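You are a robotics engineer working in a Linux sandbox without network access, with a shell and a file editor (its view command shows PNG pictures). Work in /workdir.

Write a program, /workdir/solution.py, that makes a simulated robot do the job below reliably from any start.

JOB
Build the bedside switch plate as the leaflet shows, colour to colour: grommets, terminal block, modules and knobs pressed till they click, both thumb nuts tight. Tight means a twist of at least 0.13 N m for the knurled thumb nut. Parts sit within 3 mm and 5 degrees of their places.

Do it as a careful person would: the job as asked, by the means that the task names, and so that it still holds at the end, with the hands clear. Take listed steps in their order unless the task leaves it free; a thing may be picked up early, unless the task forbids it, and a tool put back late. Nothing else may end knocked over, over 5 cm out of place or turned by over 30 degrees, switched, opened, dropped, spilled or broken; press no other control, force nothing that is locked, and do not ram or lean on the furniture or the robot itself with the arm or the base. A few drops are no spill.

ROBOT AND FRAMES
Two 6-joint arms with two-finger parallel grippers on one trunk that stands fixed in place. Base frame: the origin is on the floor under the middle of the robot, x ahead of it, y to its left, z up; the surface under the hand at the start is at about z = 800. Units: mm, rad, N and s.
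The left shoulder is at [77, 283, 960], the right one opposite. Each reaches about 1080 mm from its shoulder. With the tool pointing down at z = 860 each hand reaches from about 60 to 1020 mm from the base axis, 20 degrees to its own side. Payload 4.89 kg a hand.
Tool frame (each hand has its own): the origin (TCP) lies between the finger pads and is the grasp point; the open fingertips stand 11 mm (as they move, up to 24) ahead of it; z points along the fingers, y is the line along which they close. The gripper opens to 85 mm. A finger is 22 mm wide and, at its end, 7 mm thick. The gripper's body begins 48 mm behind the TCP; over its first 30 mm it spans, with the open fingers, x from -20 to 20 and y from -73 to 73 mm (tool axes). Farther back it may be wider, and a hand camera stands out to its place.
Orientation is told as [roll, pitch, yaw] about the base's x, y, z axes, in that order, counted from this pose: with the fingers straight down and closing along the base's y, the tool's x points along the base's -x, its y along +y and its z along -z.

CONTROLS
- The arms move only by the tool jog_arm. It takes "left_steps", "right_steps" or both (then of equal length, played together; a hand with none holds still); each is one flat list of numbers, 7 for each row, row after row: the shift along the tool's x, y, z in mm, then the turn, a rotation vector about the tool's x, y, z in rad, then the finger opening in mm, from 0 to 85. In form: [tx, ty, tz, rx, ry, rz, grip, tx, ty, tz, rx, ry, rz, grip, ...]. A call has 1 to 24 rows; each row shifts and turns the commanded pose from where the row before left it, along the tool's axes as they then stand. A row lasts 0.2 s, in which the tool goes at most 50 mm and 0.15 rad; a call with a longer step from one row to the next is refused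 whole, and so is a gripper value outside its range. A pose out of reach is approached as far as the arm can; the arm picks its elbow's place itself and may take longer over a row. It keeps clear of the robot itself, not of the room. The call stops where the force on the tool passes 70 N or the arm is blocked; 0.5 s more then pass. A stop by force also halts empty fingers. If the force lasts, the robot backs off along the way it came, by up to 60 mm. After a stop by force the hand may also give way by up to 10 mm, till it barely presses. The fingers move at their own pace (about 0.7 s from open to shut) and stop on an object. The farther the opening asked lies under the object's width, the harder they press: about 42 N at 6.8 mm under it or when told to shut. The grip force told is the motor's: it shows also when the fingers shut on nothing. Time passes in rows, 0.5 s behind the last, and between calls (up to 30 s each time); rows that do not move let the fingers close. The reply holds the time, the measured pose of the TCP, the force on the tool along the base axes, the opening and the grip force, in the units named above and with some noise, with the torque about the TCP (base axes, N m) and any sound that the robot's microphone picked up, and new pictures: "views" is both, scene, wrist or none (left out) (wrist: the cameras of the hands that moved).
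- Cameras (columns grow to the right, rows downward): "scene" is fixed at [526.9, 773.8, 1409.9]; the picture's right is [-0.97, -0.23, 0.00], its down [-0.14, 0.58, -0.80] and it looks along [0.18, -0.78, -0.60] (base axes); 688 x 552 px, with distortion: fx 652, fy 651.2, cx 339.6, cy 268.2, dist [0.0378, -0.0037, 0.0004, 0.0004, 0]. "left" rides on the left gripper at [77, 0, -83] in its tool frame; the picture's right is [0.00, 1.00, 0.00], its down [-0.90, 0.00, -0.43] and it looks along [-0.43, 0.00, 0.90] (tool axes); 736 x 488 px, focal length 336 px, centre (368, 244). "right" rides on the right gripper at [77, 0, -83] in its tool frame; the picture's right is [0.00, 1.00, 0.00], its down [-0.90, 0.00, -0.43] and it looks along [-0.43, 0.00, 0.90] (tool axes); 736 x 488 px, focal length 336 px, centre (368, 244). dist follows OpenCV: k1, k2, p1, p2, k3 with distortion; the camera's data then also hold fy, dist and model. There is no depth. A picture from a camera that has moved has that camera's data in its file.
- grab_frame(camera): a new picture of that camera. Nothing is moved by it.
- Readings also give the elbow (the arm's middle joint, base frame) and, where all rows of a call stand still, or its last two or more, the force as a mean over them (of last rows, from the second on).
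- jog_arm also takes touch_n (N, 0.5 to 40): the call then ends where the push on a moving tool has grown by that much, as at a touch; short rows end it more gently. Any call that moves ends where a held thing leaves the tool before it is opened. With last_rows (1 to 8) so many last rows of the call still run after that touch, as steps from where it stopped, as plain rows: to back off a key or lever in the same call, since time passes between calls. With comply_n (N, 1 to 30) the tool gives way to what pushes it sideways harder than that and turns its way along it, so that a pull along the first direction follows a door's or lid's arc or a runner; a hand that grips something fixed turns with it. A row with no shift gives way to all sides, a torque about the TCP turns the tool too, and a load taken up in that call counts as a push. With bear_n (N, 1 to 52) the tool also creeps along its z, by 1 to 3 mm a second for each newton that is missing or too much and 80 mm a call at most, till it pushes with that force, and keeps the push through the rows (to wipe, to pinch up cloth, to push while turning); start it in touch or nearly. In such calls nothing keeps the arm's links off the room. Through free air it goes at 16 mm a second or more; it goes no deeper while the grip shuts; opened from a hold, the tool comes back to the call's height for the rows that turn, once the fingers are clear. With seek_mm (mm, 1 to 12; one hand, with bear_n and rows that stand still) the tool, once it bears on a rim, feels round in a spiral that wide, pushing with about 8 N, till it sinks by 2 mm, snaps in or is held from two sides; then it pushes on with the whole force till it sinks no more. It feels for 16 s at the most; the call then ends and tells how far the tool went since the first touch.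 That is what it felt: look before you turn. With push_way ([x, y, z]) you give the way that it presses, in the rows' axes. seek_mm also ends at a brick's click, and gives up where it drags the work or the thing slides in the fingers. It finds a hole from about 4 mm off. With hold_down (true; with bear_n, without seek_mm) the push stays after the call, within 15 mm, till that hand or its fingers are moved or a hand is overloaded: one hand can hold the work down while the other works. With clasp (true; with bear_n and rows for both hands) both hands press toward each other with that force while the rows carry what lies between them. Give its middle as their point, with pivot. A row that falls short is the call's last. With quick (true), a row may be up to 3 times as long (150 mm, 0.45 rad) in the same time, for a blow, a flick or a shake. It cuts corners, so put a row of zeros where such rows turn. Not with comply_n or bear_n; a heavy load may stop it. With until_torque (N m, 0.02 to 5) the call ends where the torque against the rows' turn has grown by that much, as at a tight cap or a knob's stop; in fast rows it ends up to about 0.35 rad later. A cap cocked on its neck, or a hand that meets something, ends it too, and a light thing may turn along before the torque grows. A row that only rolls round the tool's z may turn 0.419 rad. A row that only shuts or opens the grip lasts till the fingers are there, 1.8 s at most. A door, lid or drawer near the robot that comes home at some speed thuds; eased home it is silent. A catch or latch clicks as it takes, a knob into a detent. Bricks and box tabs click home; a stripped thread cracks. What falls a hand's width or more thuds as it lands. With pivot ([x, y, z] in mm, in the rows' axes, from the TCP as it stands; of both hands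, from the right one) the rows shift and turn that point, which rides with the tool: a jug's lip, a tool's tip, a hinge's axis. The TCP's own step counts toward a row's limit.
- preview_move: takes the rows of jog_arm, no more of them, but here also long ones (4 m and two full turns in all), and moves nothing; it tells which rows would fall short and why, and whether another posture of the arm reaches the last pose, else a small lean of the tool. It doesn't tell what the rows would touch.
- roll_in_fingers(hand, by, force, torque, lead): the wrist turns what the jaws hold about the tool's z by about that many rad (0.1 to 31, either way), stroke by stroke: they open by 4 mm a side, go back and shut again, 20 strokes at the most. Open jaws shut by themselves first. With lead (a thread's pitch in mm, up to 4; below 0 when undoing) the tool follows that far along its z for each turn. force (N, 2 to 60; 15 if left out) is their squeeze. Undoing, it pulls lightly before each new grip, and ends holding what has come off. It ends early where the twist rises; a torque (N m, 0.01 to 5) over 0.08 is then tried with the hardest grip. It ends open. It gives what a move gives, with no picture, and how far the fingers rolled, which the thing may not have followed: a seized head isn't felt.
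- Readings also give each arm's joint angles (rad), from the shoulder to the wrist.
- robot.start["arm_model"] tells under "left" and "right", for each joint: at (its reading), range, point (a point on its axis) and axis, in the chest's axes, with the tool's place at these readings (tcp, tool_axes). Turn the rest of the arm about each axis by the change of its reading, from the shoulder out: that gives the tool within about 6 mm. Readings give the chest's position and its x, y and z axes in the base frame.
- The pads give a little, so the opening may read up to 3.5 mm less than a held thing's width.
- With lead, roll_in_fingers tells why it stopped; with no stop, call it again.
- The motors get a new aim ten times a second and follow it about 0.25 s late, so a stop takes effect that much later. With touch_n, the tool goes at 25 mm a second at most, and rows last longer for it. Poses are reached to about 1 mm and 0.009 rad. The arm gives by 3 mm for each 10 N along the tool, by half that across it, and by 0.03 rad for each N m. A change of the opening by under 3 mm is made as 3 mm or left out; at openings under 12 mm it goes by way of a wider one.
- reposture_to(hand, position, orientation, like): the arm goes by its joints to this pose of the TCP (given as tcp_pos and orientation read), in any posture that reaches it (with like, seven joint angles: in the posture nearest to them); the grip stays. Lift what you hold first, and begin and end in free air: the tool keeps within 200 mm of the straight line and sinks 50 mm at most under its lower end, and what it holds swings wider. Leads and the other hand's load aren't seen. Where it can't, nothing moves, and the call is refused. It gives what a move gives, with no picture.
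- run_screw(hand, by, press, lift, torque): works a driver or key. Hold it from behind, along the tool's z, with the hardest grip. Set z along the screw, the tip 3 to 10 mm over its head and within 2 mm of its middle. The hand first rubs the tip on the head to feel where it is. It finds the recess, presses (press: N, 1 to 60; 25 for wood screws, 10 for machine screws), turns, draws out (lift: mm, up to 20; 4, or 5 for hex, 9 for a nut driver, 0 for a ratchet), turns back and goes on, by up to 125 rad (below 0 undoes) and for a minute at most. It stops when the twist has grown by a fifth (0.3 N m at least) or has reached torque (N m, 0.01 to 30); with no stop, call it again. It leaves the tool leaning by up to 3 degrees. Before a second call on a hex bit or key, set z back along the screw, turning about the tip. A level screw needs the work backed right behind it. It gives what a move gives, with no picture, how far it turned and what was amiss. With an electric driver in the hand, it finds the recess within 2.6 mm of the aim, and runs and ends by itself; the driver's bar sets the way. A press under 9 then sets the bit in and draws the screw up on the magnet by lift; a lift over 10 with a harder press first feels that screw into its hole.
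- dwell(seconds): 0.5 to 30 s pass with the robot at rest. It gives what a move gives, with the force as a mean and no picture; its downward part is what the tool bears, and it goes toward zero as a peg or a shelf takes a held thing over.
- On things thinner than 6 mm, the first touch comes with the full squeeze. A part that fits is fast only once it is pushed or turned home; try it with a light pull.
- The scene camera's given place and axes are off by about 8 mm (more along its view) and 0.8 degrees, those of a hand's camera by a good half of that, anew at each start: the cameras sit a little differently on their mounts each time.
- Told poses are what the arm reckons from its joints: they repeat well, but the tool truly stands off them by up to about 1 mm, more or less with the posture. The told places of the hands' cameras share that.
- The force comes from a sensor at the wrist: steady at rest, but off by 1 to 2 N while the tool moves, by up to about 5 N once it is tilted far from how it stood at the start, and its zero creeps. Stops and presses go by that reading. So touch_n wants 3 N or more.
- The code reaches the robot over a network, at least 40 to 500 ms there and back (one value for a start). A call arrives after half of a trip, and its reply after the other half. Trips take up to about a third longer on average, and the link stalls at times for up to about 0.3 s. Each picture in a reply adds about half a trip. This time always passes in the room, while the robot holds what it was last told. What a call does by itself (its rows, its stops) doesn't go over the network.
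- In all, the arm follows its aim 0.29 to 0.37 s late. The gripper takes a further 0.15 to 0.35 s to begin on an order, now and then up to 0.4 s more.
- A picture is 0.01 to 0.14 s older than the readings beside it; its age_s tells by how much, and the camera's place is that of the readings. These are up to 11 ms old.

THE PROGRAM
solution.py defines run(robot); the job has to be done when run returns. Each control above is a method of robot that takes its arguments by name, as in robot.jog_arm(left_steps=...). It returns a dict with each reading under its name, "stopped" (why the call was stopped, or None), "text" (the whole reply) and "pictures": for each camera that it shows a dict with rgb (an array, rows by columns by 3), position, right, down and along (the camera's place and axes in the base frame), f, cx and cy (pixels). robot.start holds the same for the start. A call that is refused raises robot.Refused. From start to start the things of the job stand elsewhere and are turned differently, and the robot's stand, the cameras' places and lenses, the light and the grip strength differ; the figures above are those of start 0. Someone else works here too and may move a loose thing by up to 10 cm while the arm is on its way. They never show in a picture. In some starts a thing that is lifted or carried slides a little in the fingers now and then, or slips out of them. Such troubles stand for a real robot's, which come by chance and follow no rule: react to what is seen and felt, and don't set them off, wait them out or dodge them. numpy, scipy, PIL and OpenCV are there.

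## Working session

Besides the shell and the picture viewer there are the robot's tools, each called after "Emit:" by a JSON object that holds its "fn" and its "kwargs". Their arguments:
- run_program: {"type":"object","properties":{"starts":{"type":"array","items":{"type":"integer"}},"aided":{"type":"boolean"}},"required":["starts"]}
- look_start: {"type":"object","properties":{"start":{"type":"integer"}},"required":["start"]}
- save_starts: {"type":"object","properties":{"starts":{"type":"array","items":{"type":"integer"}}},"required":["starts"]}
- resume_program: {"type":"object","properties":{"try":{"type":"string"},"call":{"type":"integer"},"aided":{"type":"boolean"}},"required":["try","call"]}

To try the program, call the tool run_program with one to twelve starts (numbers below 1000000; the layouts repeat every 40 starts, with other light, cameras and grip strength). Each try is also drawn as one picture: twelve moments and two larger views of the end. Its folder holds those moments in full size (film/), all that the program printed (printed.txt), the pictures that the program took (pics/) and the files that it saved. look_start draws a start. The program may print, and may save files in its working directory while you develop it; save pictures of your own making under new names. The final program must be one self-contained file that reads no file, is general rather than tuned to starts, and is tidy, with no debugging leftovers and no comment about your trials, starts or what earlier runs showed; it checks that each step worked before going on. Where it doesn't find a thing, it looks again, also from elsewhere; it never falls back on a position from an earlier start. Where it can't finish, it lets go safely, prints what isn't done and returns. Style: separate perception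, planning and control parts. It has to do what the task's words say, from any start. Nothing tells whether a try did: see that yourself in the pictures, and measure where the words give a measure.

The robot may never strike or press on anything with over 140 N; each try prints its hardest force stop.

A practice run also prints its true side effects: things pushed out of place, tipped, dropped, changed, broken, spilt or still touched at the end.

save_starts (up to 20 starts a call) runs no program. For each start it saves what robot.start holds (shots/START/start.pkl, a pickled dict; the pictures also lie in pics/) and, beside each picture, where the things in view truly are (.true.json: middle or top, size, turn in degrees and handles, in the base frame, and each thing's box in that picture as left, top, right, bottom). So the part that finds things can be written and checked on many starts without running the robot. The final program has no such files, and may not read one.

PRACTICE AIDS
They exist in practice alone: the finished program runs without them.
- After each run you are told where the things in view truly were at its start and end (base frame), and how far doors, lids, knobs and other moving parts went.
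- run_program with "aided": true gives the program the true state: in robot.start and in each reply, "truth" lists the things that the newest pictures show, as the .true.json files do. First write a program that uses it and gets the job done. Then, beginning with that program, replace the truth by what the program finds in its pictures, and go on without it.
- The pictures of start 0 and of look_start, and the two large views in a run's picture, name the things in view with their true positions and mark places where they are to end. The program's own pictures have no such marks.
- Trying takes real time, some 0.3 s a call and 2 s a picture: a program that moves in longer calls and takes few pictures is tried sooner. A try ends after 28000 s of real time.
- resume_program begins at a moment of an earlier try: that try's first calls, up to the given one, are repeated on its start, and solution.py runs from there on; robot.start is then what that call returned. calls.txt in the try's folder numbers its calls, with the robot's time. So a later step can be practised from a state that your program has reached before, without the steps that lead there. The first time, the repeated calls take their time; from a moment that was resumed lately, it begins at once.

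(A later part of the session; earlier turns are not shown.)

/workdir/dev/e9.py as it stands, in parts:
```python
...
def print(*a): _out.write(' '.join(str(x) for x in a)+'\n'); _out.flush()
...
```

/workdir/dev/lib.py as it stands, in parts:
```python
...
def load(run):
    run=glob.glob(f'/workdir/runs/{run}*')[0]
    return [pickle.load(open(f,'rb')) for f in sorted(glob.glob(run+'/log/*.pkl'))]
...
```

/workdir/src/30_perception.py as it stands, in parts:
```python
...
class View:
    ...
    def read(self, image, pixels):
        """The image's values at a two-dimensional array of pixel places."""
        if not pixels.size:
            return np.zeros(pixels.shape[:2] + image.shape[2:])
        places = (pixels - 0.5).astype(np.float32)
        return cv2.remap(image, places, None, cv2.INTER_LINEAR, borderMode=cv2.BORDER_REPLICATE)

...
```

Emit:
{"fn": "run_program", "kwargs": {"starts": [0,4,15,21,24,29,31,36], "aided": true}}

```text
start 0: the program ran to its end; ended at 2189 s after 1123 calls; force stops 0; side effects: none; picture: runs/022_start0/film.png
truly, at the start (base frame, mm): grey grid frame middle [730.0, 315.0, 816.0], turned -90.0 degrees; brass faceplate middle [825.0, 315.0, 824.0], turned -90.0 degrees; rubber cable grommet middle [660.0, 245.0, 820.0], turned -90.0 degrees; rubber cable grommet middle [670.0, 329.0, 820.0], turned -89.0 degrees; earth terminal block middle [659.0, 377.0, 819.0], turned -91.0 degrees; rocker switch module middle [774.0, -259.0, 824.0], turned 103.0 degrees; red dimmer module middle [856.0, 21.0, 824.0], turned 155.0 degrees; blue dimmer module middle [656.0, 4.0, 824.0], turned -54.0 degrees; charger module middle [759.0, -91.0, 824.0], turned -164.0 degrees; knurled thumb nut middle [604.0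, -63.0, 809.0], turned 90.0 degrees; red dimmer knob middle [657.0, -113.0, 820.0], turned 7.0 degrees; knurled thumb nut middle [645.0, -213.0, 819.0], turned -135.0 degrees; blue dimmer knob middle [673.0, -255.0, 820.0], turned -131.0 degrees; glue gun switch middle [750.0, -520.0, 949.0], turned to -8.0 degrees (shut -8.0, open 8.0); glue gun trigger middle [741.0, -505.0, 885.0], slid to -0.0 (shut 0.0, open 12.0); arbor press ram middle [975.0, -230.0, 990.0], slid to -0.0 (shut 0.0, open 40.0)
truly, at the end (base frame, mm): grey grid frame middle [385.0, -520.0, 850.0], turned -90.0 degrees; brass faceplate middle [825.0, 315.0, 824.0], turned -90.0 degrees; rubber cable grommet middle [385.0, -561.0, 829.0], turned 1.0 degrees; earth terminal block middle [384.0, -521.0, 829.0], turned -89.0 degrees; rocker switch module middle [385.0, -478.0, 856.0], turned 90.0 degrees; red dimmer module middle [751.0, 104.0, 834.0], turned 89.0 degrees; blue dimmer module middle [656.0, 4.0, 824.0], turned -54.0 degrees; charger module middle [759.0, -90.0, 824.0], turned -164.0 degrees; knurled thumb nut middle [604.0, -63.0, 809.0], turned 90.0 degrees; red dimmer knob middle [657.0, -113.0, 820.0], turned 7.0 degrees; knurled thumb nut middle [645.0, -213.0, 819.0], turned -135.0 degrees; blue dimmer knob middle [673.0, -255.0, 820.0], turned -131.0 degrees; mounted steel back box middle [384.0, -521.0, 839.0], turned -90.0 degrees; glue gun switch middle [750.0, -520.0, 949.0], turned to -8.0 degrees (shut -8.0, open 8.0); socket tester middle [700.0, -693.0, 940.0], turned 180.0 degrees; glue gun trigger middle [741.0, -505.0, 885.0], slid to -0.0 (shut 0.0, open 12.0)
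truly, parts that move: glue gun switch turns from -8 (shut) to 8 (open) degrees: -8 at the start, -8 to -8 on the way, -8 at the end; glue gun trigger slides from 0 (shut) to 12 (open) mm: -0 at the start, -0 to -0 on the way, -0 at the end; arbor press ram slides from 0 (shut) to 40 (open) mm: -0 at the start, -0 to -0 on the way, -0 at the end; drill driver chuck turns from 0 (shut) to 360 (open) degrees: -0 at the start, -0 to -0 on the way, -0 at the end; drill driver battery release button slides from 0 (shut) to 4 (open) mm: -0 at the start, -0 to -0 on the way, -0 at the end; fluted dowel slides from 0 (shut) to 25 (open) mm: 0 at the start, 0 to 0 on the way, 0 at the end
Not done: red dimmer, blue dimmer, charger, faceplate, thumb nut, thumb nut, red knob, blue knob
t 2189 calls 1124 5:the red dimmer was not found; 5:the red dimmer was not found; 5:the red dimmer was not found; 5:the red dimmer was not found; 5:the red dimmer was not found; 5:the red dimmer was not found; 5:the red dimmer was not found; 5:the red dimmer was not found; 5:the red dimmer was not found; 5:the red dimmer was not found; 5:the red dimmer was not found; 5:the red dimmer was not found; 5:the red dimmer was not found

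start 4: the program ran to its end; ended at 1251 s after 576 calls; force stops 0; side effects: none; picture: runs/022_start4/film.png
truly, at the start (base frame, mm): grey grid frame middle [949.0, -42.0, 816.0], turned -87.0 degrees; brass faceplate middle [891.0, 129.0, 824.0], turned 9.0 degrees; rubber cable grommet middle [760.0, 40.0, 820.0], turned 170.0 degrees; rubber cable grommet middle [769.0, -16.0, 820.0], turned -154.0 degrees; earth terminal block middle [811.0, 207.0, 819.0], turned 120.0 degrees; rocker switch module middle [863.0, -331.0, 824.0], turned -52.0 degrees; red dimmer module middle [976.0, -215.0, 824.0], turned 43.0 degrees; blue dimmer module middle [758.0, -210.0, 824.0], turned 58.0 degrees; charger module middle [921.0, -201.0, 824.0], turned -139.0 degrees; knurled thumb nut middle [917.0, -265.0, 819.0], turned 122.0 degrees; red dimmer knob middle [818.0, -307.0, 820.0], turned -179.0 degrees; knurled thumb nut middle [673.0, -252.0, 807.0], turned -58.0 degrees; blue dimmer knob middle [814.0, -440.0, 808.0], turned -154.0 degrees; mounted steel back box middle [850.0, -60.0, 851.0], turned -90.0 degrees; switch kit board middle [860.0, -60.0, 810.0], turned -90.0 degrees
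truly, at the end (base frame, mm): brass faceplate middle [851.0, -59.0, 870.0], turned -90.0 degrees; rocker switch module middle [852.0, -17.0, 867.0], turned -90.0 degrees; red dimmer module middle [852.0, -45.0, 873.0], turned 90.0 degrees; blue dimmer module middle [852.0, -73.0, 873.0], turned 89.0 degrees; charger module middle [852.0, -101.0, 867.0], turned -90.0 degrees; knurled thumb nut middle [851.0, 9.0, 889.0], turned -175.0 degrees; red dimmer knob middle [852.0, -45.0, 892.0], turned -106.0 degrees; knurled thumb nut middle [851.0, -127.0, 889.0], turned -4.0 degrees; blue dimmer knob middle [852.0, -73.0, 892.0], turned -167.0 degrees
truly, parts that move: drill driver chuck turns from 0 (shut) to 360 (open) degrees: -0 at the start, -0 to -0 on the way, -0 at the end; drill driver battery release button slides from 0 (shut) to 4 (open) mm: -0 at the start, -0 to -0 on the way, -0 at the end; arbor press ram slides from 0 (shut) to 40 (open) mm: -0 at the start, -0 to -0 on the way, -0 at the end; fluted dowel slides from 0 (shut) to 25 (open) mm: 0 at the start, 0 to 0 on the way, 0 at the end; glue gun switch turns from -8 (shut) to 8 (open) degrees: -8 at the start, -8 to -8 on the way, -8 at the end; glue gun trigger slides from 0 (shut) to 12 (open) mm: -0 at the start, -0 to -0 on the way, -0 at the end
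The switch plate is built.
t 1251 calls 577 2:the part is no longer where it was

start 15: the program ran to its end; ended at 1830 s after 783 calls; force stops 0; side effects: none; picture: runs/022_start15/film.png
truly, at the start (base frame, mm): grey grid frame middle [880.0, 315.0, 816.0], turned -90.0 degrees; brass faceplate middle [1013.0, 120.0, 824.0], turned 96.0 degrees; rubber cable grommet middle [810.0, 245.0, 820.0], turned -90.0 degrees; rubber cable grommet middle [810.0, 295.0, 820.0], turned -90.0 degrees; earth terminal block middle [810.0, 355.0, 819.0], turned -90.0 degrees; rocker switch module middle [1021.0, -242.0, 824.0], turned 120.0 degrees; red dimmer module middle [865.0, -44.0, 824.0], turned -71.0 degrees; blue dimmer module middle [955.0, -258.0, 824.0], turned 128.0 degrees; charger module middle [1013.0, -67.0, 824.0], turned 19.0 degrees; knurled thumb nut middle [802.0, 6.0, 819.0], turned 3.0 degrees; red dimmer knob middle [728.0, -99.0, 808.0], turned 1.0 degrees; knurled thumb nut middle [755.0, -175.0, 807.0], turned 58.0 degrees; blue dimmer knob middle [864.0, -285.0, 811.0], turned -156.0 degrees
truly, at the end (base frame, mm): brass faceplate middle [901.0, 89.0, 870.0], turned 90.0 degrees; rocker switch module middle [901.0, 132.0, 867.0], turned 89.0 degrees; red dimmer module middle [901.0, 104.0, 873.0], turned 89.0 degrees; blue dimmer module middle [901.0, 76.0, 873.0], turned 89.0 degrees; charger module middle [901.0, 48.0, 867.0], turned -91.0 degrees; knurled thumb nut middle [900.0, 158.0, 889.0], turned -70.0 degrees; red dimmer knob middle [901.0, 104.0, 892.0], turned -63.0 degrees; knurled thumb nut middle [900.0, 22.0, 889.0], turned -150.0 degrees; blue dimmer knob middle [901.0, 76.0, 892.0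], turned -125.0 degrees
truly, parts that move: drill driver chuck turns from 0 (shut) to 360 (open) degrees: -0 at the start, -0 to -0 on the way, -0 at the end; drill driver battery release button slides from 0 (shut) to 4 (open) mm: -0 at the start, -0 to -0 on the way, -0 at the end; drill driver trigger slides from 0 (shut) to 8 (open) mm: -0 at the start, -0 to -0 on the way, -0 at the end; arbor press ram slides from 0 (shut) to 40 (open) mm: -0 at the start, -0 to -0 on the way, -0 at the end; fluted dowel slides from 0 (shut) to 25 (open) mm: 0 at the start, 0 to 0 on the way, 0 at the end; glue gun trigger slides from 0 (shut) to 12 (open) mm: -0 at the start, -0 to -0 on the way, -0 at the end
The switch plate is built.
t 1830 calls 784

start 21: the program ran to its end; ended at 2014 s after 1183 calls; force stops 0; side effects: none; picture: runs/022_start21/film.png
truly, at the start (base frame, mm): grey grid frame middle [730.0, 315.0, 816.0], turned -90.0 degrees; brass faceplate middle [825.0, 315.0, 824.0], turned -90.0 degrees; rubber cable grommet middle [663.0, 134.0, 820.0], turned -173.0 degrees; rubber cable grommet middle [683.0, 324.0, 820.0], turned 5.0 degrees; earth terminal block middle [662.0, 183.0, 819.0], turned 136.0 degrees; rocker switch module middle [787.0, -259.0, 824.0], turned -43.0 degrees; red dimmer module middle [886.0, -77.0, 824.0], turned -178.0 degrees; blue dimmer module middle [752.0, -153.0, 824.0], turned 67.0 degrees; charger module middle [855.0, 56.0, 824.0], turned 34.0 degrees; knurled thumb nut middle [894.0, -259.0, 819.0], turned 178.0 degrees; red dimmer knob middle [703.0, -259.0, 820.0], turned 58.0 degrees; knurled thumb nut middle [568.0, -137.0, 807.0], turned 177.0 degrees; blue dimmer knob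 middle [679.0, -190.0, 820.0], turned 73.0 degrees; drill driver chuck middle [837.0, 510.0, 1007.0], turned to -0.0 degrees (shut 0.0, open 360.0); glue gun switch middle [750.0, -520.0, 949.0], turned to -8.0 degrees (shut -8.0, open 8.0); glue gun trigger middle [741.0, -505.0, 885.0], slid to -0.0 (shut 0.0, open 12.0)
truly, at the end (base frame, mm): grey grid frame middle [634.0, -160.0, 870.0], turned 75.0 degrees; brass faceplate middle [825.0, 315.0, 824.0], turned -90.0 degrees; rubber cable grommet middle [652.0, -122.0, 853.0], turned -117.0 degrees; earth terminal block middle [641.0, -161.0, 850.0], turned -106.0 degrees; rocker switch module middle [621.0, -200.0, 873.0], turned -105.0 degrees; red dimmer module middle [752.0, 103.0, 834.0], turned 90.0 degrees; blue dimmer module middle [790.0, -118.0, 824.0], turned 64.0 degrees; charger module middle [855.0, 56.0, 824.0], turned 34.0 degrees; knurled thumb nut middle [894.0, -259.0, 819.0], turned 178.0 degrees; knurled thumb nut middle [568.0, -137.0, 807.0], turned 177.0 degrees; glue gun switch middle [750.0, -520.0, 949.0], turned to -8.0 degrees (shut -8.0, open 8.0); socket tester middle [700.0, -693.0, 940.0], turned 180.0 degrees; glue gun trigger middle [741.0, -505.0, 885.0], slid to -0.0 (shut 0.0, open 12.0)
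truly, parts that move: drill driver chuck turns from 0 (shut) to 360 (open) degrees: -0 at the start, -0 to -0 on the way, -0 at the end; glue gun switch turns from -8 (shut) to 8 (open) degrees: -8 at the start, -8 to -8 on the way, -8 at the end; glue gun trigger slides from 0 (shut) to 12 (open) mm: -0 at the start, -0 to -0 on the way, -0 at the end; drill driver battery release button slides from 0 (shut) to 4 (open) mm: -0 at the start, -0 to -0 on the way, -0 at the end; arbor press ram slides from 0 (shut) to 40 (open) mm: -0 at the start, -0 to -0 on the way, -0 at the end; fluted dowel slides from 0 (shut) to 25 (open) mm: 0 at the start, 0 to 0 on the way, 0 at the end; laser level switch turns from -8 (shut) to 8 (open) degrees: -8 at the start, -8 to -8 on the way, -8 at the end
Not done: red dimmer, blue dimmer, charger, faceplate, thumb nut, thumb nut, red knob, blue knob
t 2014 calls 1184 5:the clearing is taken; 5:the clearing is taken; 5:the clearing is taken; 5:the red dimmer was not found; 5:the red dimmer was not found; 5:the red dimmer was not found; 5:the red dimmer was not found; 5:the red dimmer was not found; 5:the red dimmer was not found; 5:the red dimmer was not found; 5:the red dimmer was not found; 5:the red dimmer was not found; 5:the red dimmer was not found; 5:the red dimmer was not found; 5:the red dimmer was not found; 5:the red dimmer was not found

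start 24: the program ran to its end; ended at 2139 s after 1215 calls; force stops 0; side effects: none; picture: runs/022_start24/film.png
truly, at the start (base frame, mm): grey grid frame middle [730.0, 315.0, 816.0], turned -90.0 degrees; brass faceplate middle [821.0, 341.0, 824.0], turned -105.0 degrees; rubber cable grommet middle [660.0, 221.0, 820.0], turned 47.0 degrees; rubber cable grommet middle [661.0, 271.0, 820.0], turned 149.0 degrees; earth terminal block middle [668.0, 176.0, 819.0], turned 91.0 degrees; rocker switch module middle [890.0, -225.0, 824.0], turned 55.0 degrees; red dimmer module middle [850.0, 105.0, 824.0], turned -164.0 degrees; blue dimmer module middle [785.0, -205.0, 824.0], turned -168.0 degrees; charger module middle [735.0, -72.0, 824.0], turned 97.0 degrees; knurled thumb nut middle [864.0, -135.0, 819.0], turned -177.0 degrees; red dimmer knob middle [640.0, -84.0, 820.0], turned 141.0 degrees; knurled thumb nut middle [699.0, -233.0, 819.0], turned 90.0 degrees; blue dimmer knob middle [694.0, -295.0, 811.0], turned 176.0 degrees; glue gun switch middle [750.0, -520.0, 949.0], turned to -8.0 degrees (shut -8.0, open 8.0); glue gun trigger middle [741.0, -505.0, 885.0], slid to -0.0 (shut 0.0, open 12.0); arbor press ram middle [975.0, -230.0, 990.0], slid to -0.0 (shut 0.0, open 40.0)
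truly, at the end (base frame, mm): grey grid frame middle [653.0, 435.0, 862.0], turned -166.0 degrees; brass faceplate middle [821.0, 341.0, 824.0], turned -105.0 degrees; rubber cable grommet middle [691.0, 445.0, 841.0], turned 40.0 degrees; rubber cable grommet middle [613.0, 426.0, 842.0], turned 117.0 degrees; earth terminal block middle [652.0, 436.0, 841.0], turned 14.0 degrees; rocker switch module middle [693.0, 445.0, 868.0], turned 14.0 degrees; red dimmer module middle [750.0, 105.0, 834.0], turned -89.0 degrees; blue dimmer module middle [785.0, -205.0, 824.0], turned -169.0 degrees; charger module middle [735.0, -72.0, 824.0], turned 98.0 degrees; knurled thumb nut middle [864.0, -135.0, 819.0], turned -177.0 degrees; red dimmer knob middle [640.0, -84.0, 820.0], turned 141.0 degrees; knurled thumb nut middle [699.0, -233.0, 819.0], turned 90.0 degrees; blue dimmer knob middle [694.0, -295.0, 811.0], turned 176.0 degrees; mounted steel back box middle [652.0, 436.0, 851.0], turned -166.0 degrees; glue gun switch middle [750.0, -520.0, 949.0], turned to -8.0 degrees (shut -8.0, open 8.0); socket tester middle [700.0, -693.0, 940.0], turned 180.0 degrees
truly, parts that move: glue gun switch turns from -8 (shut) to 8 (open) degrees: -8 at the start, -8 to -8 on the way, -8 at the end; glue gun trigger slides from 0 (shut) to 12 (open) mm: -0 at the start, -0 to -0 on the way, -0 at the end; arbor press ram slides from 0 (shut) to 40 (open) mm: -0 at the start, -0 to -0 on the way, -0 at the end; drill driver battery release button slides from 0 (shut) to 4 (open) mm: -0 at the start, -0 to -0 on the way, -0 at the end; laser level switch turns from -8 (shut) to 8 (open) degrees: -8 at the start, -8 to -8 on the way, -8 at the end; drill driver chuck turns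 from 0 (shut) to 360 (open) degrees: -0 at the start, -0 to -0 on the way, -0 at the end; fluted dowel slides from 0 (shut) to 25 (open) mm: 0 at the start, 0 to 0 on the way, 0 at the end; drill driver trigger slides from 0 (shut) to 8 (open) mm: -0 at the start, -0 to -0 on the way, -0 at the end
Not done: red dimmer, blue dimmer, charger, faceplate, thumb nut, thumb nut, red knob, blue knob
t 2139 calls 1216 5:the red dimmer was not found; 5:the red dimmer was not found; 5:the red dimmer was not found; 5:the red dimmer was not found; 5:the red dimmer was not found; 5:the red dimmer was not found; 5:the red dimmer was not found; 5:the red dimmer was not found; 5:the red dimmer was not found; 5:the red dimmer was not found; 5:the red dimmer was not found; 5:the red dimmer was not found; 5:the red dimmer was not found

start 29: the program ran to its end; ended at 1934 s after 1149 calls; force stops 0; side effects: none; picture: runs/022_start29/film.png
truly, at the start (base frame, mm): grey grid frame middle [699.0, 287.0, 816.0], turned -88.0 degrees; brass faceplate middle [775.0, 315.0, 824.0], turned -90.0 degrees; rubber cable grommet middle [600.0, 238.0, 820.0], turned 116.0 degrees; rubber cable grommet middle [610.0, 295.0, 820.0], turned -90.0 degrees; earth terminal block middle [606.0, 337.0, 819.0], turned -99.0 degrees; rocker switch module middle [827.0, -223.0, 824.0], turned -80.0 degrees; red dimmer module middle [819.0, -42.0, 824.0], turned -124.0 degrees; blue dimmer module middle [822.0, -106.0, 824.0], turned -147.0 degrees; charger module middle [833.0, 112.0, 824.0], turned -14.0 degrees; knurled thumb nut middle [731.0, -156.0, 819.0], turned -1.0 degrees; red dimmer knob middle [682.0, -282.0, 813.0], turned -54.0 degrees; knurled thumb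 nut middle [551.0, -199.0, 809.0], turned -88.0 degrees; blue dimmer knob middle [524.0, -84.0, 808.0], turned -160.0 degrees; drill driver chuck middle [787.0, 510.0, 1007.0], turned to -0.0 degrees (shut 0.0, open 360.0); drill driver trigger middle [882.0, 510.0, 959.0], slid to -0.0 (shut 0.0, open 8.0); drill driver middle [895.0, 510.0, 944.0], turned 90.0 degrees
truly, at the end (base frame, mm): grey grid frame middle [798.0, -173.0, 875.0], turned 34.0 degrees; brass faceplate middle [775.0, 315.0, 824.0], turned -90.0 degrees; earth terminal block middle [802.0, -179.0, 855.0], turned 34.0 degrees; rocker switch module middle [600.0, -79.0, 828.0], turned 144.0 degrees; red dimmer module middle [698.0, 104.0, 834.0], turned -89.0 degrees; blue dimmer module middle [828.0, -81.0, 824.0], turned -151.0 degrees; charger module middle [833.0, 112.0, 824.0], turned -14.0 degrees; knurled thumb nut middle [732.0, -156.0, 819.0], turned -1.0 degrees; red dimmer knob middle [682.0, -282.0, 813.0], turned -54.0 degrees; knurled thumb nut middle [551.0, -199.0, 809.0], turned -88.0 degrees; blue dimmer knob middle [524.0, -84.0, 808.0], turned -160.0 degrees; glue gun switch middle [700.0, -520.0, 949.0], turned to -8.0 degrees (shut -8.0, open 8.0); glue gun trigger middle [691.0, -505.0, 885.0], slid to -0.0 (shut 0.0, open 12.0); glue gun middle [686.0, -496.0, 873.0], turned -150.0 degrees; drill driver chuck middle [787.0, 510.0, 1007.0], turned to -0.0 degrees (shut 0.0, open 360.0); glue stick middle [746.0, -599.0, 925.0], turned -150.0 degrees
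truly, parts that move: drill driver chuck turns from 0 (shut) to 360 (open) degrees: -0 at the start, -0 to -0 on the way, -0 at the end; drill driver trigger slides from 0 (shut) to 8 (open) mm: -0 at the start, -0 to -0 on the way, -0 at the end; drill driver direction switch slides from 0 (shut) to 8 (open) mm: 0 at the start, 0 to 0 on the way, 0 at the end; glue gun switch turns from -8 (shut) to 8 (open) degrees: -8 at the start, -8 to -8 on the way, -8 at the end; glue gun trigger slides from 0 (shut) to 12 (open) mm: -0 at the start, -0 to -0 on the way, -0 at the end; arbor press ram slides from 0 (shut) to 40 (open) mm: -0 at the start, -0 to -0 on the way, 0 at the end; fluted dowel slides from 0 (shut) to 25 (open) mm: 0 at the start, 0 to 0 on the way, 0 at the end; drill driver battery release button slides from 0 (shut) to 4 (open) mm: -0 at the start, -0 to -0 on the way, -0 at the end
Not done: red dimmer, blue dimmer, charger, faceplate, thumb nut, thumb nut, red knob, blue knob
t 1934 calls 1150 5:the red dimmer was not found; 5:the red dimmer was not found; 5:the red dimmer was not found; 5:the red dimmer was not found; 5:the red dimmer was not found; 5:the red dimmer was not found; 5:the red dimmer was not found; 5:the red dimmer was not found; 5:the red dimmer was not found; 5:the red dimmer was not found; 5:the red dimmer was not found; 5:the red dimmer was not found; 5:the red dimmer was not found

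start 31: the program ran to its end; ended at 2232 s after 1299 calls; force stops 0; side effects: none; picture: runs/022_start31/film.png
truly, at the start (base frame, mm): grey grid frame middle [960.0, -40.0, 816.0], turned -92.0 degrees; brass faceplate middle [906.0, 185.0, 824.0], turned 38.0 degrees; rubber cable grommet middle [799.0, 81.0, 820.0], turned 124.0 degrees; rubber cable grommet middle [799.0, 149.0, 820.0], turned 136.0 degrees; earth terminal block middle [759.0, 31.0, 819.0], turned 11.0 degrees; rocker switch module middle [758.0, -180.0, 824.0], turned -49.0 degrees; red dimmer module middle [951.0, -203.0, 824.0], turned 72.0 degrees; blue dimmer module middle [919.0, -277.0, 824.0], turned 179.0 degrees; charger module middle [894.0, -207.0, 824.0], turned -59.0 degrees; knurled thumb nut middle [870.0, -396.0, 819.0], turned -54.0 degrees; red dimmer knob middle [759.0, -357.0, 820.0], turned -85.0 degrees; knurled thumb nut middle [672.0, -294.0, 807.0], turned -34.0 degrees; blue dimmer knob middle [697.0, -328.0, 811.0], turned 98.0 degrees; mounted steel back box middle [850.0, -60.0, 851.0], turned -90.0 degrees; switch kit board middle [860.0, -60.0, 810.0], turned -90.0 degrees
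truly, at the end (base frame, mm): grey grid frame middle [937.0, -215.0, 886.0], turned -124.0 degrees; brass faceplate middle [906.0, 185.0, 824.0], turned 38.0 degrees; rocker switch module middle [960.0, -181.0, 892.0], turned -124.0 degrees; blue dimmer module middle [922.0, -292.0, 824.0], turned 10.0 degrees; charger module middle [888.0, -207.0, 824.0], turned 67.0 degrees; knurled thumb nut middle [870.0, -396.0, 819.0], turned -54.0 degrees; red dimmer knob middle [759.0, -357.0, 820.0], turned -85.0 degrees; knurled thumb nut middle [672.0, -294.0, 807.0], turned -34.0 degrees; blue dimmer knob middle [697.0, -328.0, 811.0], turned 98.0 degrees
truly, parts that move: drill driver chuck turns from 0 (shut) to 360 (open) degrees: -0 at the start, -0 to -0 on the way, -0 at the end; drill driver trigger slides from 0 (shut) to 8 (open) mm: -0 at the start, -0 to -0 on the way, -0 at the end; arbor press ram slides from 0 (shut) to 40 (open) mm: -0 at the start, -0 to -0 on the way, -0 at the end; fluted dowel slides from 0 (shut) to 25 (open) mm: 0 at the start, 0 to 0 on the way, 0 at the end; glue gun switch turns from -8 (shut) to 8 (open) degrees: -8 at the start, -8 to -8 on the way, -8 at the end; glue gun trigger slides from 0 (shut) to 12 (open) mm: -0 at the start, -0 to -0 on the way, -0 at the end; drill driver battery release button slides from 0 (shut) to 4 (open) mm: -0 at the start, -0 to -0 on the way, -0 at the end
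Not done: red dimmer, blue dimmer, charger, faceplate, thumb nut, thumb nut, red knob, blue knob
t 2232 calls 1300 5:the red dimmer was not found; 5:the red dimmer was not found; 5:the red dimmer was not found; 5:the red dimmer was not found; 5:the red dimmer was not found; 5:the red dimmer was not found; 5:the red dimmer was not found; 5:the red dimmer was not found; 5:the red dimmer was not found; 5:the red dimmer was not found; 5:the red dimmer was not found; 5:the red dimmer was not found; 5:the red dimmer was not found; 5:the red dimmer was not found; 5:the red dimmer was not found; 5:the red dimmer was not found

start 36: the program ran to its end; ended at 1936 s after 1181 calls; force stops 0; side effects: none; picture: runs/022_start36/film.png
truly, at the start (base frame, mm): grey grid frame middle [580.0, 365.0, 816.0], turned -90.0 degrees; brass faceplate middle [675.0, 365.0, 824.0], turned -90.0 degrees; rubber cable grommet middle [508.0, 239.0, 820.0], turned -142.0 degrees; rubber cable grommet middle [514.0, 196.0, 820.0], turned -123.0 degrees; earth terminal block middle [510.0, 405.0, 819.0], turned -90.0 degrees; rocker switch module middle [683.0, -191.0, 824.0], turned -168.0 degrees; red dimmer module middle [718.0, 128.0, 824.0], turned -23.0 degrees; blue dimmer module middle [476.0, 27.0, 824.0], turned -116.0 degrees; charger module middle [718.0, 15.0, 824.0], turned 146.0 degrees; knurled thumb nut middle [749.0, -202.0, 819.0], turned -115.0 degrees; red dimmer knob middle [582.0, -41.0, 820.0], turned 48.0 degrees; knurled thumb nut middle [454.0, -126.0, 807.0], turned -91.0 degrees; blue dimmer knob middle [591.0, -218.0, 820.0], turned 13.0 degrees; drill driver chuck middle [687.0, 560.0, 1007.0], turned to -0.0 degrees (shut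 0.0, open 360.0); arbor press ram middle [825.0, -180.0, 990.0], slid to -0.0 (shut 0.0, open 40.0); drill driver middle [795.0, 560.0, 944.0], turned 90.0 degrees
truly, at the end (base frame, mm): grey grid frame middle [616.0, 511.0, 865.0], turned -177.0 degrees; brass faceplate middle [675.0, 364.0, 824.0], turned -90.0 degrees; rubber cable grommet middle [576.0, 502.0, 845.0], turned -176.0 degrees; rubber cable grommet middle [656.0, 506.0, 845.0], turned -162.0 degrees; earth terminal block middle [616.0, 504.0, 846.0], turned -176.0 degrees; rocker switch module middle [573.0, 657.0, 812.0], turned -63.0 degrees; red dimmer module middle [601.0, 152.0, 834.0], turned 91.0 degrees; blue dimmer module middle [476.0, 27.0, 824.0], turned -116.0 degrees; charger module middle [718.0, 15.0, 824.0], turned 146.0 degrees; knurled thumb nut middle [749.0, -202.0, 819.0], turned -115.0 degrees; red dimmer knob middle [582.0, -41.0, 820.0], turned 48.0 degrees; knurled thumb nut middle [454.0, -126.0, 807.0], turned -91.0 degrees; blue dimmer knob middle [591.0, -218.0, 820.0], turned 13.0 degrees; glue gun switch middle [600.0, -470.0, 949.0], turned to -8.0 degrees (shut -8.0, open 8.0); socket tester middle [550.0, -643.0, 940.0], turned 180.0 degrees; glue gun trigger middle [591.0, -455.0, 885.0], slid to -0.0 (shut 0.0, open 12.0)
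truly, parts that move: drill driver chuck turns from 0 (shut) to 360 (open) degrees: -0 at the start, -0 to -0 on the way, -0 at the end; arbor press ram slides from 0 (shut) to 40 (open) mm: -0 at the start, -0 to -0 on the way, -0 at the end; glue gun switch turns from -8 (shut) to 8 (open) degrees: -8 at the start, -8 to -8 on the way, -8 at the end; glue gun trigger slides from 0 (shut) to 12 (open) mm: -0 at the start, -0 to -0 on the way, -0 at the end; drill driver battery release button slides from 0 (shut) to 4 (open) mm: -0 at the start, -0 to -0 on the way, -0 at the end; fluted dowel slides from 0 (shut) to 25 (open) mm: 0 at the start, 0 to 0 on the way, 0 at the end; drill driver direction switch slides from 0 (shut) to 8 (open) mm: 0 at the start, 0 to 0 on the way, 0 at the end
Not done: red dimmer, blue dimmer, charger, faceplate, thumb nut, thumb nut, red knob, blue knob
t 1936 calls 1182 5:the red dimmer was not found; 5:the red dimmer was not found; 5:the red dimmer was not found; 5:the red dimmer was not found; 5:the red dimmer was not found; 5:the red dimmer was not found; 5:the red dimmer was not found; 5:the red dimmer was not found; 5:the red dimmer was not found; 5:the red dimmer was not found; 5:the red dimmer was not found; 5:the red dimmer was not found; 5:the red dimmer was not found
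```

```bash
cd /workdir; for s in 0 24 4; do echo == $s; n=$(grep -n "STEP rocker" runs/022_start$s/out.txt | cut -d: -f1); sed -n "$((n-22)),$((n+12))p" runs/022_start$s/out.txt | cut -c1-210; done
```

```text
== 0
 437.8 #199       . R 1 {'touch_n': 6} [749.3, 132.0, 946.8] w 24.0   
 437.8 #199     line_up => P[749.1 132.7 850.1] r[-0.1 -0.  -0.4] 
 437.8 #199        grip P[-0.2  0.2 42. ] r[ -0.  179.5  -0. ] box P[749.   90.2 831.6] r[ 0.1 -0.  -0.2] [([751.0, 89.0, 851.0], 0)]
 440.2 #200     . R 7 {'touch_n': 6} [750.2, 131.9, 913.2] w 24.0   
 440.2 #200     LINE_UP Carry(right rocker switch lean 0 w 24/40 -> [750. 132. 850.] lean 0 final grip [ 0.2 -0.2 42. ]) P[-0. 42. 18.] r[-0.1  0.   0. ]
 440.2 #201       track => (P[749.1 132.3 870.8] r[-0.2 -0.1 -0.5], 0.58) (0.0s)
 440.2 #201       track => (P[748.6  90.  831.9] r[ 0.  -0.1 -0.2], 0.70) (0.1s)
 442.1 #202       . R 1 {'touch_n': 6} [750.1, 131.9, 913.0] w 24.0   
 442.1 #202     line_up => P[748.7 132.6 850. ] r[-0.1 -0.1 -0.4] 
 442.1 #202        grip P[-0.1  0.2 42. ] r[ -0.  179.4  -0.1] box P[748.6  90.  831.6] r[ 0.1 -0.  -0.2] [([751.0, 89.0, 851.0], 0)]
 442.1 #202     ENTER Carry(right rocker switch lean 0 w 24/40 -> [750. 132. 850.] lean 1 final grip [ 0.4 -0.2 42. ]) P[748.7 132.6 850. ] r[-0.1 -0.1 -0.4] 0
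 444.2 #203       . R 10 {'touch_n': 4.5} [749.9, 132.1, 903.7] w 24.0   | stopped in row 6 (right hand): the force on the tool changed by as much as was asked; the commanded pose now lies on the row's line, as
 446.6 #204       . R 7 {'bear_n': 10} [749.5, 132.2, 892.6] w 24.0 F [-1.1 -1.   7.7]  
 447.8 #205       . R 1  [749.6, 132.2, 892.7] w 24.0   
 447.8 #205     enter => True 
 450.2 #206     . R 7 {'bear_n': 32} [749.7, 132.5, 891.3] w 24.0 F [-5.8 -4.6 31.5] HEARD snap 
 451.4 #207     . R 1  [749.9, 132.5, 891.4] w 24.0 F [-1.3 -1.3  2.8]  
 451.4 #207     LET_GO 28.00
 452.9 #208       . R 1  [750.0, 130.7, 891.4] w 26.8 F [-3.  -6.2  4.1]  
 454.4 #209       . R 2  [750.4, 131.1, 923.3] w 27.5 F [ 1.4  0.3 -4.9]  
 454.4 #209   insert => True 
 454.4 #209 fit_part => True 
 454.4 #209 STEP rocker switch True
 454.4 #209 FIT_PART red dimmer [ 0. 14. 18.]
 454.4 #209   LOCATE red dimmer [ 0. 14. 18.]
 454.4 #209     plan => Carry(left red dimmer lean 0 w 34/50 -> [690. 316. 823.] lean 0  grip [ 0.  13.3 21. ]) (0.4s)
 459.7 #210     . R 19  [383.8, -481.6, 1133.8] w 27.5 F [-0.3  0.5 -4.7]  
 459.7 #210     INSPECT red dimmer     [855.  24. 823.] sc 0.82 e 0.38 f 0.84 tilt  90 ( 90) d [-1.   2.5 -1. ] 
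 464.9 #211       . L 17  [856.2, 17.4, 902.2] w 85.1   
 470.4 #213       . L 15  [860.6, 25.7, 903.2] w 85.1   
 470.4 #214       update => None (1.1s)
 470.4 #214           red dimmer     [856.  22. 823.] sc 1.05 e 0.57 f 0.87 tilt  90 ( 90) d [ 0.4  1.1 -0.9] 
 470.4 #214     inspect => red dimmer     [856.  22. 823.] sc 1.05 e 0.57 f 0.87 tilt  90 ( 90) d [ 0.4  1.1 -0.9]  
 470.4 #214   locate => red dimmer     [856.  22. 823.] sc 1.05 e 0.57 f 0.87 tilt  90 ( 90) d [ 0.4  1.1 -0.9]  
 470.4 #214   plan => Carry(left red dimmer lean 0 w 34/50 -> [690. 316. 823.] lean 0  grip [ 0.  13.3 21. ]) (0.4s)
== 24
 473.9 #234     line_up => P[748.7 133.5 851.3] r[0.1 0.1 0.3] 
 473.9 #234        grip P[-1.1 -0.3 41.4] r[  0.  179.5  -0. ] box P[749.3  91.  832.9] r[-0.   0.   0.3] [([750.0, 91.0, 851.0], 0)]
 476.2 #235     . L 7 {'touch_n': 6} [747.9, 133.6, 911.6] w 24.1   
 476.2 #235     LINE_UP Carry(left rocker switch lean 0 w 24/40 -> [749. 133. 851.] lean 1 final grip [-0.7  0.3 41.4]) P[-0. 42. 18.] r[ 0. -0.  0.]
 476.2 #236       track => (P[748.1 133.8 870.6] r[0.1 0.1 0.4], 0.50) (0.0s)
 476.2 #236       track => (P[749.3  90.9 832.8] r[0.1 0.1 0.2], 0.68) (0.1s)
 477.7 #237       . L 1 {'touch_n': 6} [747.7, 133.9, 910.7] w 24.1   
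 478.9 #238       . L 1 {'touch_n': 6} [747.8, 133.9, 911.4] w 24.1   
 478.9 #238     line_up => P[748.8 133.3 851. ] r[0.1 0.1 0.2] 
 478.9 #238        grip P[-1.2 -0.4 41.4] r[  0.1 179.2  -0. ] box P[749.3  90.9 832.9] r[-0.   0.   0.2] [([750.0, 91.0, 851.0], 0)]
 478.9 #238     ENTER Carry(left rocker switch lean 1 w 24/40 -> [749. 133. 851.] lean 1 final grip [-0.7  0.4 41.4]) P[748.8 133.3 851. ] r[0.1 0.1 0.2] 0
 480.6 #239       . L 10 {'touch_n': 4.5} [747.6, 133.0, 906.6] w 24.1   | stopped in row 5 (left hand): the force on the tool changed by as much as was asked; the commanded pose now lies on the row's line, as 
 482.9 #240       . L 7 {'bear_n': 10} [748.3, 131.8, 895.3] w 24.1 F [ 0.  -4.2  2.4]  
 484.0 #241       . L 1  [748.3, 131.8, 895.3] w 24.1 F [ 0.3 -4.5  0.6]  
 484.0 #241     enter => True 
 486.3 #242     . L 7 {'bear_n': 32} [748.1, 132.0, 892.6] w 24.1 F [-7.3 -2.7 32.7] HEARD snap 
 487.4 #243     . L 1  [748.2, 132.1, 892.8] w 24.1 F [ 0.2 -5.2 -1.6]  
 487.4 #243     LET_GO 28.00
 489.5 #244       . L 1  [748.3, 130.0, 892.3] w 27.1 F [ 1.3 -5.5 -1.2]  
 490.7 #245       . L 2  [748.3, 132.0, 926.4] w 27.7 F [-0.1 -0.6 -6.1]  
 490.7 #245   insert => True 
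 490.7 #245 fit_part => True 
 490.7 #245 STEP rocker switch True
 490.7 #245 FIT_PART red dimmer [ 0. 14. 18.]
 490.7 #245   LOCATE red dimmer [ 0. 14. 18.]
 490.7 #245     plan => Carry(left red dimmer lean 0 w 34/50 -> [642. 271. 824.] lean 0  grip [ 0.  13.3 21. ]) (0.3s)
 490.7 #245     INSPECT red dimmer     [851. 105. 823.] sc 0.94 e 0.52 f 0.76 tilt  90 ( 90) d [ 0.7  0.3 -1.1] 
 492.7 #246       . L 4  [856.9, 104.8, 904.1] w 84.5 F [ 0.2 -0.7 -5.9]  
 497.0 #248       . L 15  [852.0, 99.7, 914.9] w 84.2 F [-0.2  0.3 -5.7]  
 498.0 #249       . L 1  [850.9, 99.2, 903.6] w 84.5 F [-0.5 -0.6 -5.5]  
 498.0 #250       update => None (0.4s)
 498.0 #250           missing ['red dimmer']
 499.9 #251     . L 1  [851.1, 99.3, 914.4] w 84.2 F [-0.2 -0.5 -5.8]  
 501.4 #252     . L 3  [851.1, 118.5, 948.0] w 84.2 F [-0.2 -0.6 -6.4]  
 506.7 #254     . L 20  [839.8, 98.7, 948.2] w 84.2 F [ 0.  -0.5 -5.9]  
== 4
 392.5 #213       . R 1 {'touch_n': 6} [852.3, -16.4, 945.4] w 34.0   
 393.4 #214       . R 1 {'touch_n': 6} [852.2, -16.5, 945.4] w 34.0   
 393.4 #214     line_up => P[852.2 -16.1 851.2] r[-0.1 -0.  -0. ] 
 393.4 #214        grip P[ 0.8 -0.1 41.5] r[-127.  -127.     0.6] box P[851.9 -58.7 833. ] r[ 0.  -0.1 -0.1] [([851.0, -59.0, 851.0], 0)]
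 395.5 #215     . R 7 {'touch_n': 6} [851.5, -17.4, 913.2] w 34.0   
 395.5 #215     LINE_UP Carry(right rocker switch lean 1 w 34/50 -> [852. -16. 851.] lean 1 final grip [ 0.1 -0.4 41.5]) P[ 0. 42. 18.] r[-0.   0.1 -0. ]
 395.5 #216       track => (P[852.6 -16.8 871.7] r[-0.1 -0.1  0.3], 0.61) (0.0s)
 395.5 #216       track => (P[852.  -58.5 832.9] r[-0.  -0.1 -0.1], 0.70) (0.1s)
 396.6 #217       . R 1 {'touch_n': 6} [851.5, -17.4, 912.8] w 34.0   
 397.4 #218       . R 1 {'touch_n': 6} [852.0, -16.1, 912.6] w 34.0   
 397.4 #218     line_up => P[852.2 -15.8 851.1] r[-0.1 -0.  -0. ] 
 397.4 #218        grip P[ 0.6 -0.2 41.5] r[-127.1 -127.1    0.4] box P[852.  -58.5 833. ] r[ 0.  -0.1 -0.1] [([851.0, -59.0, 851.0], 0)]
 397.4 #218     ENTER Carry(right rocker switch lean 0 w 34/50 -> [852. -16. 851.] lean 0 final grip [ 0.1 -0.3 41.5]) P[852.2 -15.8 851.1] r[-0.1 -0.  -0. ] 0
 400.0 #219       . R 10 {'touch_n': 4.5} [851.4, -16.6, 894.4] w 34.0   | stopped in row 10 (right hand): the force on the tool changed by as much as was asked; the commanded pose now lies on the row's line, a
 400.0 #219     enter => True 
 402.1 #220     . R 7 {'bear_n': 32} [851.5, -16.4, 892.9] w 34.0 F [-5.7 -2.2 32.2] HEARD snap 
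 402.9 #221     . R 1  [852.2, -16.2, 892.9] w 34.0 F [-1.5 -1.   5. ]  
 402.9 #221     LET_GO 38.00
 404.8 #222       . R 1  [852.1, -16.2, 892.9] w 37.6   
 405.9 #223       . R 2  [852.7, -16.1, 925.2] w 37.6   
 405.9 #223   insert => True 
 405.9 #223 fit_part => True 
 405.9 #223 STEP rocker switch True
 405.9 #223 FIT_PART red dimmer [ 0. 14. 18.]
 405.9 #223   LOCATE red dimmer [ 0. 14. 18.]
 405.9 #223     plan => Carry(right red dimmer lean 53 w 34/50 -> [ 637. -119.  800.] lean 37  grip [  0.  -12.8  31.2]) (0.1s)
 405.9 #223     INSPECT red dimmer     [ 978. -214.  824.] sc 1.02 e 0.57 f 0.82 tilt  90 ( 90) d [ 2.1  1.4 -0.4] 
 409.2 #224       . R 8  [965.0, -229.4, 900.1] w 85.1   
 413.0 #226       . R 15  [971.3, -227.5, 901.5] w 85.1   
 413.0 #227       update => None (1.2s)
 413.0 #227           red dimmer     [ 977. -214.  824.] sc 0.99 e 0.51 f 0.89 tilt  90 ( 90) d [ 0.8  1.2 -0.4] 
 413.0 #227     inspect => red dimmer     [ 977. -214.  824.] sc 0.99 e 0.51 f 0.89 tilt  90 ( 90) d [ 0.8  1.2 -0.4]  
 413.0 #227   locate => red dimmer     [ 977. -214.  824.] sc 0.99 e 0.51 f 0.89 tilt  90 ( 90) d [ 0.8  1.2 -0.4]  
 413.0 #227   plan => Carry(right red dimmer lean 53 w 34/50 -> [ 637. -119.  800.] lean 38  grip [ 0.  12.9 30.4]) (0.1s)
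 413.0 #227   PICK_UP Carry(right red dimmer lean 53 w 34/50 -> [ 637. -119.  800.] lean 38  grip [ 0.  12.9 30.4])
```

```bash
cd /workdir && cat > /tmp/st.py <<'E'
import re,glob,pickle,sys,numpy as np
for d in sorted(glob.glob('runs/02[02]_start*')):
    L=open(d+'/out.txt').read().split('\n'); out=[]
    def rep(n):
        name,k,q=pickle.load(open('%s/log/%04d.pkl'%(d,n),'rb')); return name,k,q
    for i,l in enumerate(L):
        if 'LET_GO' in l:
            n=int(re.search(r'#(\d+)',l).group(1))
            try: name,k,q=rep(n+2)
            except Exception: continue
            h='left' if 'left_steps' in k else 'right'
            after=q[h+'_wrist_force'][2]
            m=n
            while m>0:
                nm,kk,qq=rep(m)
                if nm=='jog_arm' and len(kk)==1 and len(kk.get(h+'_steps',[]))>14: break
                m-=1
            out.append(round(after-qq[h+'_wrist_force'][2],1))
    print(d,out)
E
python3 /tmp/st.py; grep -nE "PICK_UP|PRESS_FROM|SLIDE|STEP|TROUBLE|SECURE|seated =>" runs/022_start15/out.txt | cut -c1-170
```

```text
runs/020_start1 [-1.4, -0.3, 0.0, 0.0, -0.4, -0.7, 0.1, -0.4, -1.2, -0.4, -0.6, 0.3, -0.6, -0.6, 0.6, -0.4, 0.3, 0.3, -0.5, -0.8, -0.7, -0.1, 0.1, 0.1, -0.2, 0.0]
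runs/020_start14 [-0.1, -0.3, -0.2, -0.4, -0.1, -0.2, 0.0, -1.3, 0.5, 0.1, -0.4, 0.5, 0.1, 0.3, 1.1, -0.8, -0.4, -0.2, -0.8, -0.7, -0.3, -0.2, 0.6, -0.2, -1.3, -0.7]
runs/020_start5 [-0.3, -0.4, -0.7, 0.1, 0.4, -0.2, 0.1, -0.3, -0.3, 0.5, -0.6, 0.3, 0.5, -0.6, 0.3, 0.9, -0.1, -0.3, 0.0, 0.0, -0.7, -0.1]
runs/020_start6 [0.1, 0.4, 0.1, 0.4, -1.0, 0.1, 0.0, -0.5, 0.1, 0.5, 0.0, -0.4, -0.3, 0.9, -0.2, -0.1, -0.3, 0.9, -0.3, 0.2, -0.7, 0.1, -0.6, -0.5, -0.1, -0.5, -0.1]
runs/020_start8 [-0.1, -0.6, -0.5, -0.8, 0.6, -0.5, 0.2, 1.2, 0.3, 0.5, 0.2, 0.2, 0.4, 1.0, -0.5, 0.1, 1.1, 0.6, -1.4, -0.5, -0.4, -0.3, -0.3, -0.8, -0.5]
runs/020_start9 [-0.5, 0.1, 0.1, -0.4, -0.3, -0.2, -0.4, 0.6, 0.6, 0.3, -0.7, 0.2, 0.1, 0.6, -1.2, 0.2, -0.4, -0.2, 0.8, 0.0, -0.8, 0.0, 0.2, 0.0, -0.4, -0.6, -0.6, -0.1, -0.2, 0.4]
runs/022_start0 [-0.1, -0.5, 0.5, 0.1, -1.3, -5.4, 0.3, 0.1, 0.3, -0.1, -0.5, 0.6, 0.0, -0.4, 0.1, 0.5, -0.2, -0.3, -0.5, 0.3, 0.3, -0.1]
runs/022_start15 [-0.5, -0.6, -0.2, 0.2, -0.9, -1.1, -0.2, -0.2, -0.5, 0.1, 0.6, 0.6, 0.2, -0.3, -0.1, -1.0, 0.3, -0.8, -0.5, 0.6, -0.7, 0.7, 1.0, 0.5, -0.4, 0.2, -0.3, -0.1, 0.5, 0.0, -0.2]
runs/022_start21 [0.5, -0.3, 0.0, 0.3, 0.9, -5.7, 0.5, -0.3, -0.9, -0.6, -0.4, -0.7, 0.0, -0.4, 0.1, -0.5, -0.8, -0.2, 0.4, -0.6, 0.3, 0.3]
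runs/022_start24 [-0.4, 0.1, -0.4, -0.1, 0.4, -0.2, 0.2, -5.6, -0.1, 0.8, -0.5, -0.4, -0.7, -0.5, 0.3, -0.4, -0.2, -0.1, 0.0, -0.2, -0.1, -0.5, -0.3, -0.1]
runs/022_start29 [-0.2, -0.4, 0.6, 0.2, 0.2, -5.8, 0.0, -0.8, 0.4, 0.1, -0.7, -0.3, -1.4, -0.5, -0.4, -0.2, -0.4, 0.0, -0.3, -0.2, -0.1, -0.5]
runs/022_start31 [-1.0, -1.1, 0.1, 0.7, -0.2, -5.3, 0.3, -0.3, 0.3, -0.3, -0.1, -0.6, -1.0, 0.0, -0.1, 0.9, -0.5, -0.5, -0.4, 0.7, 0.6, 0.1]
runs/022_start36 [0.2, -0.6, -0.2, -0.3, -0.1, -0.7, -5.9, -0.3, -0.2, 0.3, -0.4, -0.4, -0.6, -0.5, -0.8, -0.1, -0.8, -0.4, -0.4, -0.5, -0.7, -0.6, -0.6]
runs/022_start4 [-0.2, -0.4, -1.6, -0.2, 0.6, 0.2, 0.1, -0.3, -0.3, 0.3, -0.2, 0.4, 0.3, -0.1, 0.9, -0.2, 0.0, 0.0, -0.3, -0.2, -0.6]
82: 170.8 #68    PICK_UP Carry(left grommet lean 0 w 19/35 -> [899. 130. 833.] lean 0 final grip [-0.  -0.  31.5])
117: 204.1 #88  STEP grommet True
129: 210.7 #92    PICK_UP Carry(left grommet lean 15 w 19/35 -> [899.  51. 833.] lean 15 final grip [ 2.   2.  33.5])
165: 244.1 #113 STEP grommet True
178: 252.7 #118   PICK_UP Carry(left terminal block lean 8 w 30/46 -> [902.  92. 833.] lean 7 final grip [ 0.6  0.  30. ])
214: 286.9 #139 STEP terminal block True
226: 293.3 #143   PICK_UP Carry(left grid frame lean 0 w 46/62 -> [901.  92. 858.] lean 0 final grip [ 0.  28.  23.2])
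261: 330.8 #164   SECURE grid frame [ 0.  0. 25.]
266: 335.6 #168     see_seated => in box P[-0.8  0.1 25.4] r[ 0.1  0.5 -0.1] e 0.83 f 0.80 
269: 335.6 #168 STEP grid frame True
294: 378.6 #185   SLIDE rocker switch  [1020. -241.  824.] sc 1.07 e 0.62 f 0.83 tilt  90 ( 90) d [-0.9  1.3 -0.3] 
328: 435.2 #211   SLIDE rocker switch  [1020. -246.  823.] sc 1.09 e 0.64 f 0.85 tilt  90 ( 90) d [-1.   0.4 -0.7] 
355: 476.7 #230   SLIDE rocker switch  [1021. -249.  824.] sc 1.09 e 0.64 f 0.86 tilt  90 ( 90) d [-1.4  0.7 -0.3] 
382: 521.0 #249   SLIDE rocker switch  [1021. -252.  824.] sc 1.08 e 0.63 f 0.87 tilt  90 ( 90) d [-0.6  1.2 -0.5] 
409: 565.1 #268   SLIDE rocker switch  [1021. -253.  823.] sc 1.04 e 0.63 f 0.87 tilt  80 ( 82) d [-0.4  0.4 -0.7] 
436: 609.4 #287   SLIDE rocker switch  [1020. -253.  824.] sc 1.07 e 0.62 f 0.88 tilt  90 ( 90) d [-1.5  0.7 -0.3] 
469: 666.4 #312   PICK_UP Carry(right rocker switch lean 30 w 34/50 -> [673.  17. 811.] lean 30  grip [  0.  -18.6  15.6])
497: 698.8 #330   PICK_UP Carry(right rocker switch lean 53 w 34/50 -> [684.   6. 799.] lean 37  grip [ 0.  12.8 31.1])
527: 740.5 #350   PICK_UP Carry(left rocker switch lean 0 w 34/50 -> [902. 134. 851.] lean 0 final grip [ 0.  -0.1 40.8])
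562: 774.1 #370 STEP rocker switch True
577: 788.8 #376   PICK_UP Carry(right red dimmer lean 0 w 34/50 -> [684.  15. 811.] lean 0  grip [ 0.  13.3 21. ])
606: 823.0 #395   PICK_UP Carry(right red dimmer lean 45 w 34/50 -> [684.  37. 799.] lean 45  grip [ 0.  14.4 29.7])
637: 866.8 #416   PICK_UP Carry(left red dimmer lean 8 w 34/50 -> [901. 106. 851.] lean 7 final grip [ 0.  -3.2 41.6])
672: 903.9 #436 STEP red dimmer True
685: 916.9 #441   PICK_UP Carry(right blue dimmer lean 8 w 34/50 -> [669.  22. 811.] lean 7  grip [  0.  -14.3  19.7])
714: 954.5 #460   PICK_UP Carry(right blue dimmer lean 53 w 34/50 -> [684.   6. 799.] lean 37  grip [ 0.  12.8 31.1])
744: 996.7 #480   PICK_UP Carry(left blue dimmer lean 15 w 34/50 -> [901.  78. 851.] lean 15 final grip [ 0.   6.1 42.4])
779:1030.3 #500 STEP blue dimmer True
793:1049.3 #506   PICK_UP Carry(right charger lean 38 w 34/50 -> [685.  35. 799.] lean 52  grip [  0.  -18.   28.5])
823:1091.2 #526   PICK_UP Carry(left charger lean 23 w 34/50 -> [901.  49. 851.] lean 22 final grip [ 0.  -5.6 42.8])
858:1125.4 #546 STEP charger True
871:1137.8 #551   PICK_UP Carry(left faceplate lean 30 w 7/23 -> [905. 332. 811.] lean 30  grip [-7.9  0.  42.5])
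898:1175.8 #569   PICK_UP Carry(left faceplate lean 0 w 56/72 -> [902.  92. 858.] lean 0 final grip [ 0.  28.1 26.7])
930:1204.0 #587   SECURE faceplate [ 0.  0. 25.]
935:1208.8 #591     see_seated => in box P[-0.3 -0.6 25. ] r[ 0.5  2.2 -0.1] e 0.66 f 0.74 
938:1208.8 #591 STEP faceplate True
951:1216.7 #596   PICK_UP Carry(left thumb nut lean 0 w 19/35 -> [903. 160. 882.] lean 0 final grip [-0.  -0.  27.6])
985:1246.0 #616   SECURE thumb nut [ 0. 68. 49.]
990:1251.6 #620     see_seated => in box P[ 0.6 67.9 54.1] r[-0.2 -0.1  0. ] e 0.58 f 0.95 
1008:1419.8 #634     see_seated => in box P[ 0.3 67.9 50. ] r[ 0.5  0.9 -0. ] e 0.69 f 0.93 
1011:1419.8 #634 STEP thumb nut True
1025:1436.4 #640   PICK_UP Carry(right thumb nut lean 15 w 19/35 -> [900.  24. 882.] lean 15 final grip [ 2.2 -0.9 29.6])
1061:1472.5 #662   SECURE thumb nut [  0. -68.  49.]
1066:1479.0 #666     see_seated => in box P[ -0.1 -67.7  54.4] r[ 1.   1.4 -0. ] e 0.67 f 0.96 
1088:1653.4 #684     see_seated => in box P[  0.2 -67.9  49. ] r[ 1. -0.  0.] e 0.62 f 0.99 
1091:1653.4 #684 STEP thumb nut True
1103:1660.6 #688   PICK_UP Carry(left red knob lean 8 w 22/38 -> [902. 106. 884.] lean 8 final grip [-4.1 -4.1 28.5])
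1139:1692.8 #709 STEP red knob True
1155:1708.6 #716   PICK_UP Carry(right blue knob lean 8 w 22/29 -> [ 805. -171.  822.] lean 7  grip [23.  -0.   7.8])
1188:1746.3 #739   PICK_UP Carry(right blue knob lean 45 w 22/38 -> [ 811. -147.  814.] lean 45  grip [15.7  0.2 23.1])
1217:1788.1 #759   PICK_UP Carry(left blue knob lean 15 w 22/38 -> [901.  77. 884.] lean 15 final grip [-2.2 -0.9 29.4])
1255:1824.9 #782 STEP blue knob True
```

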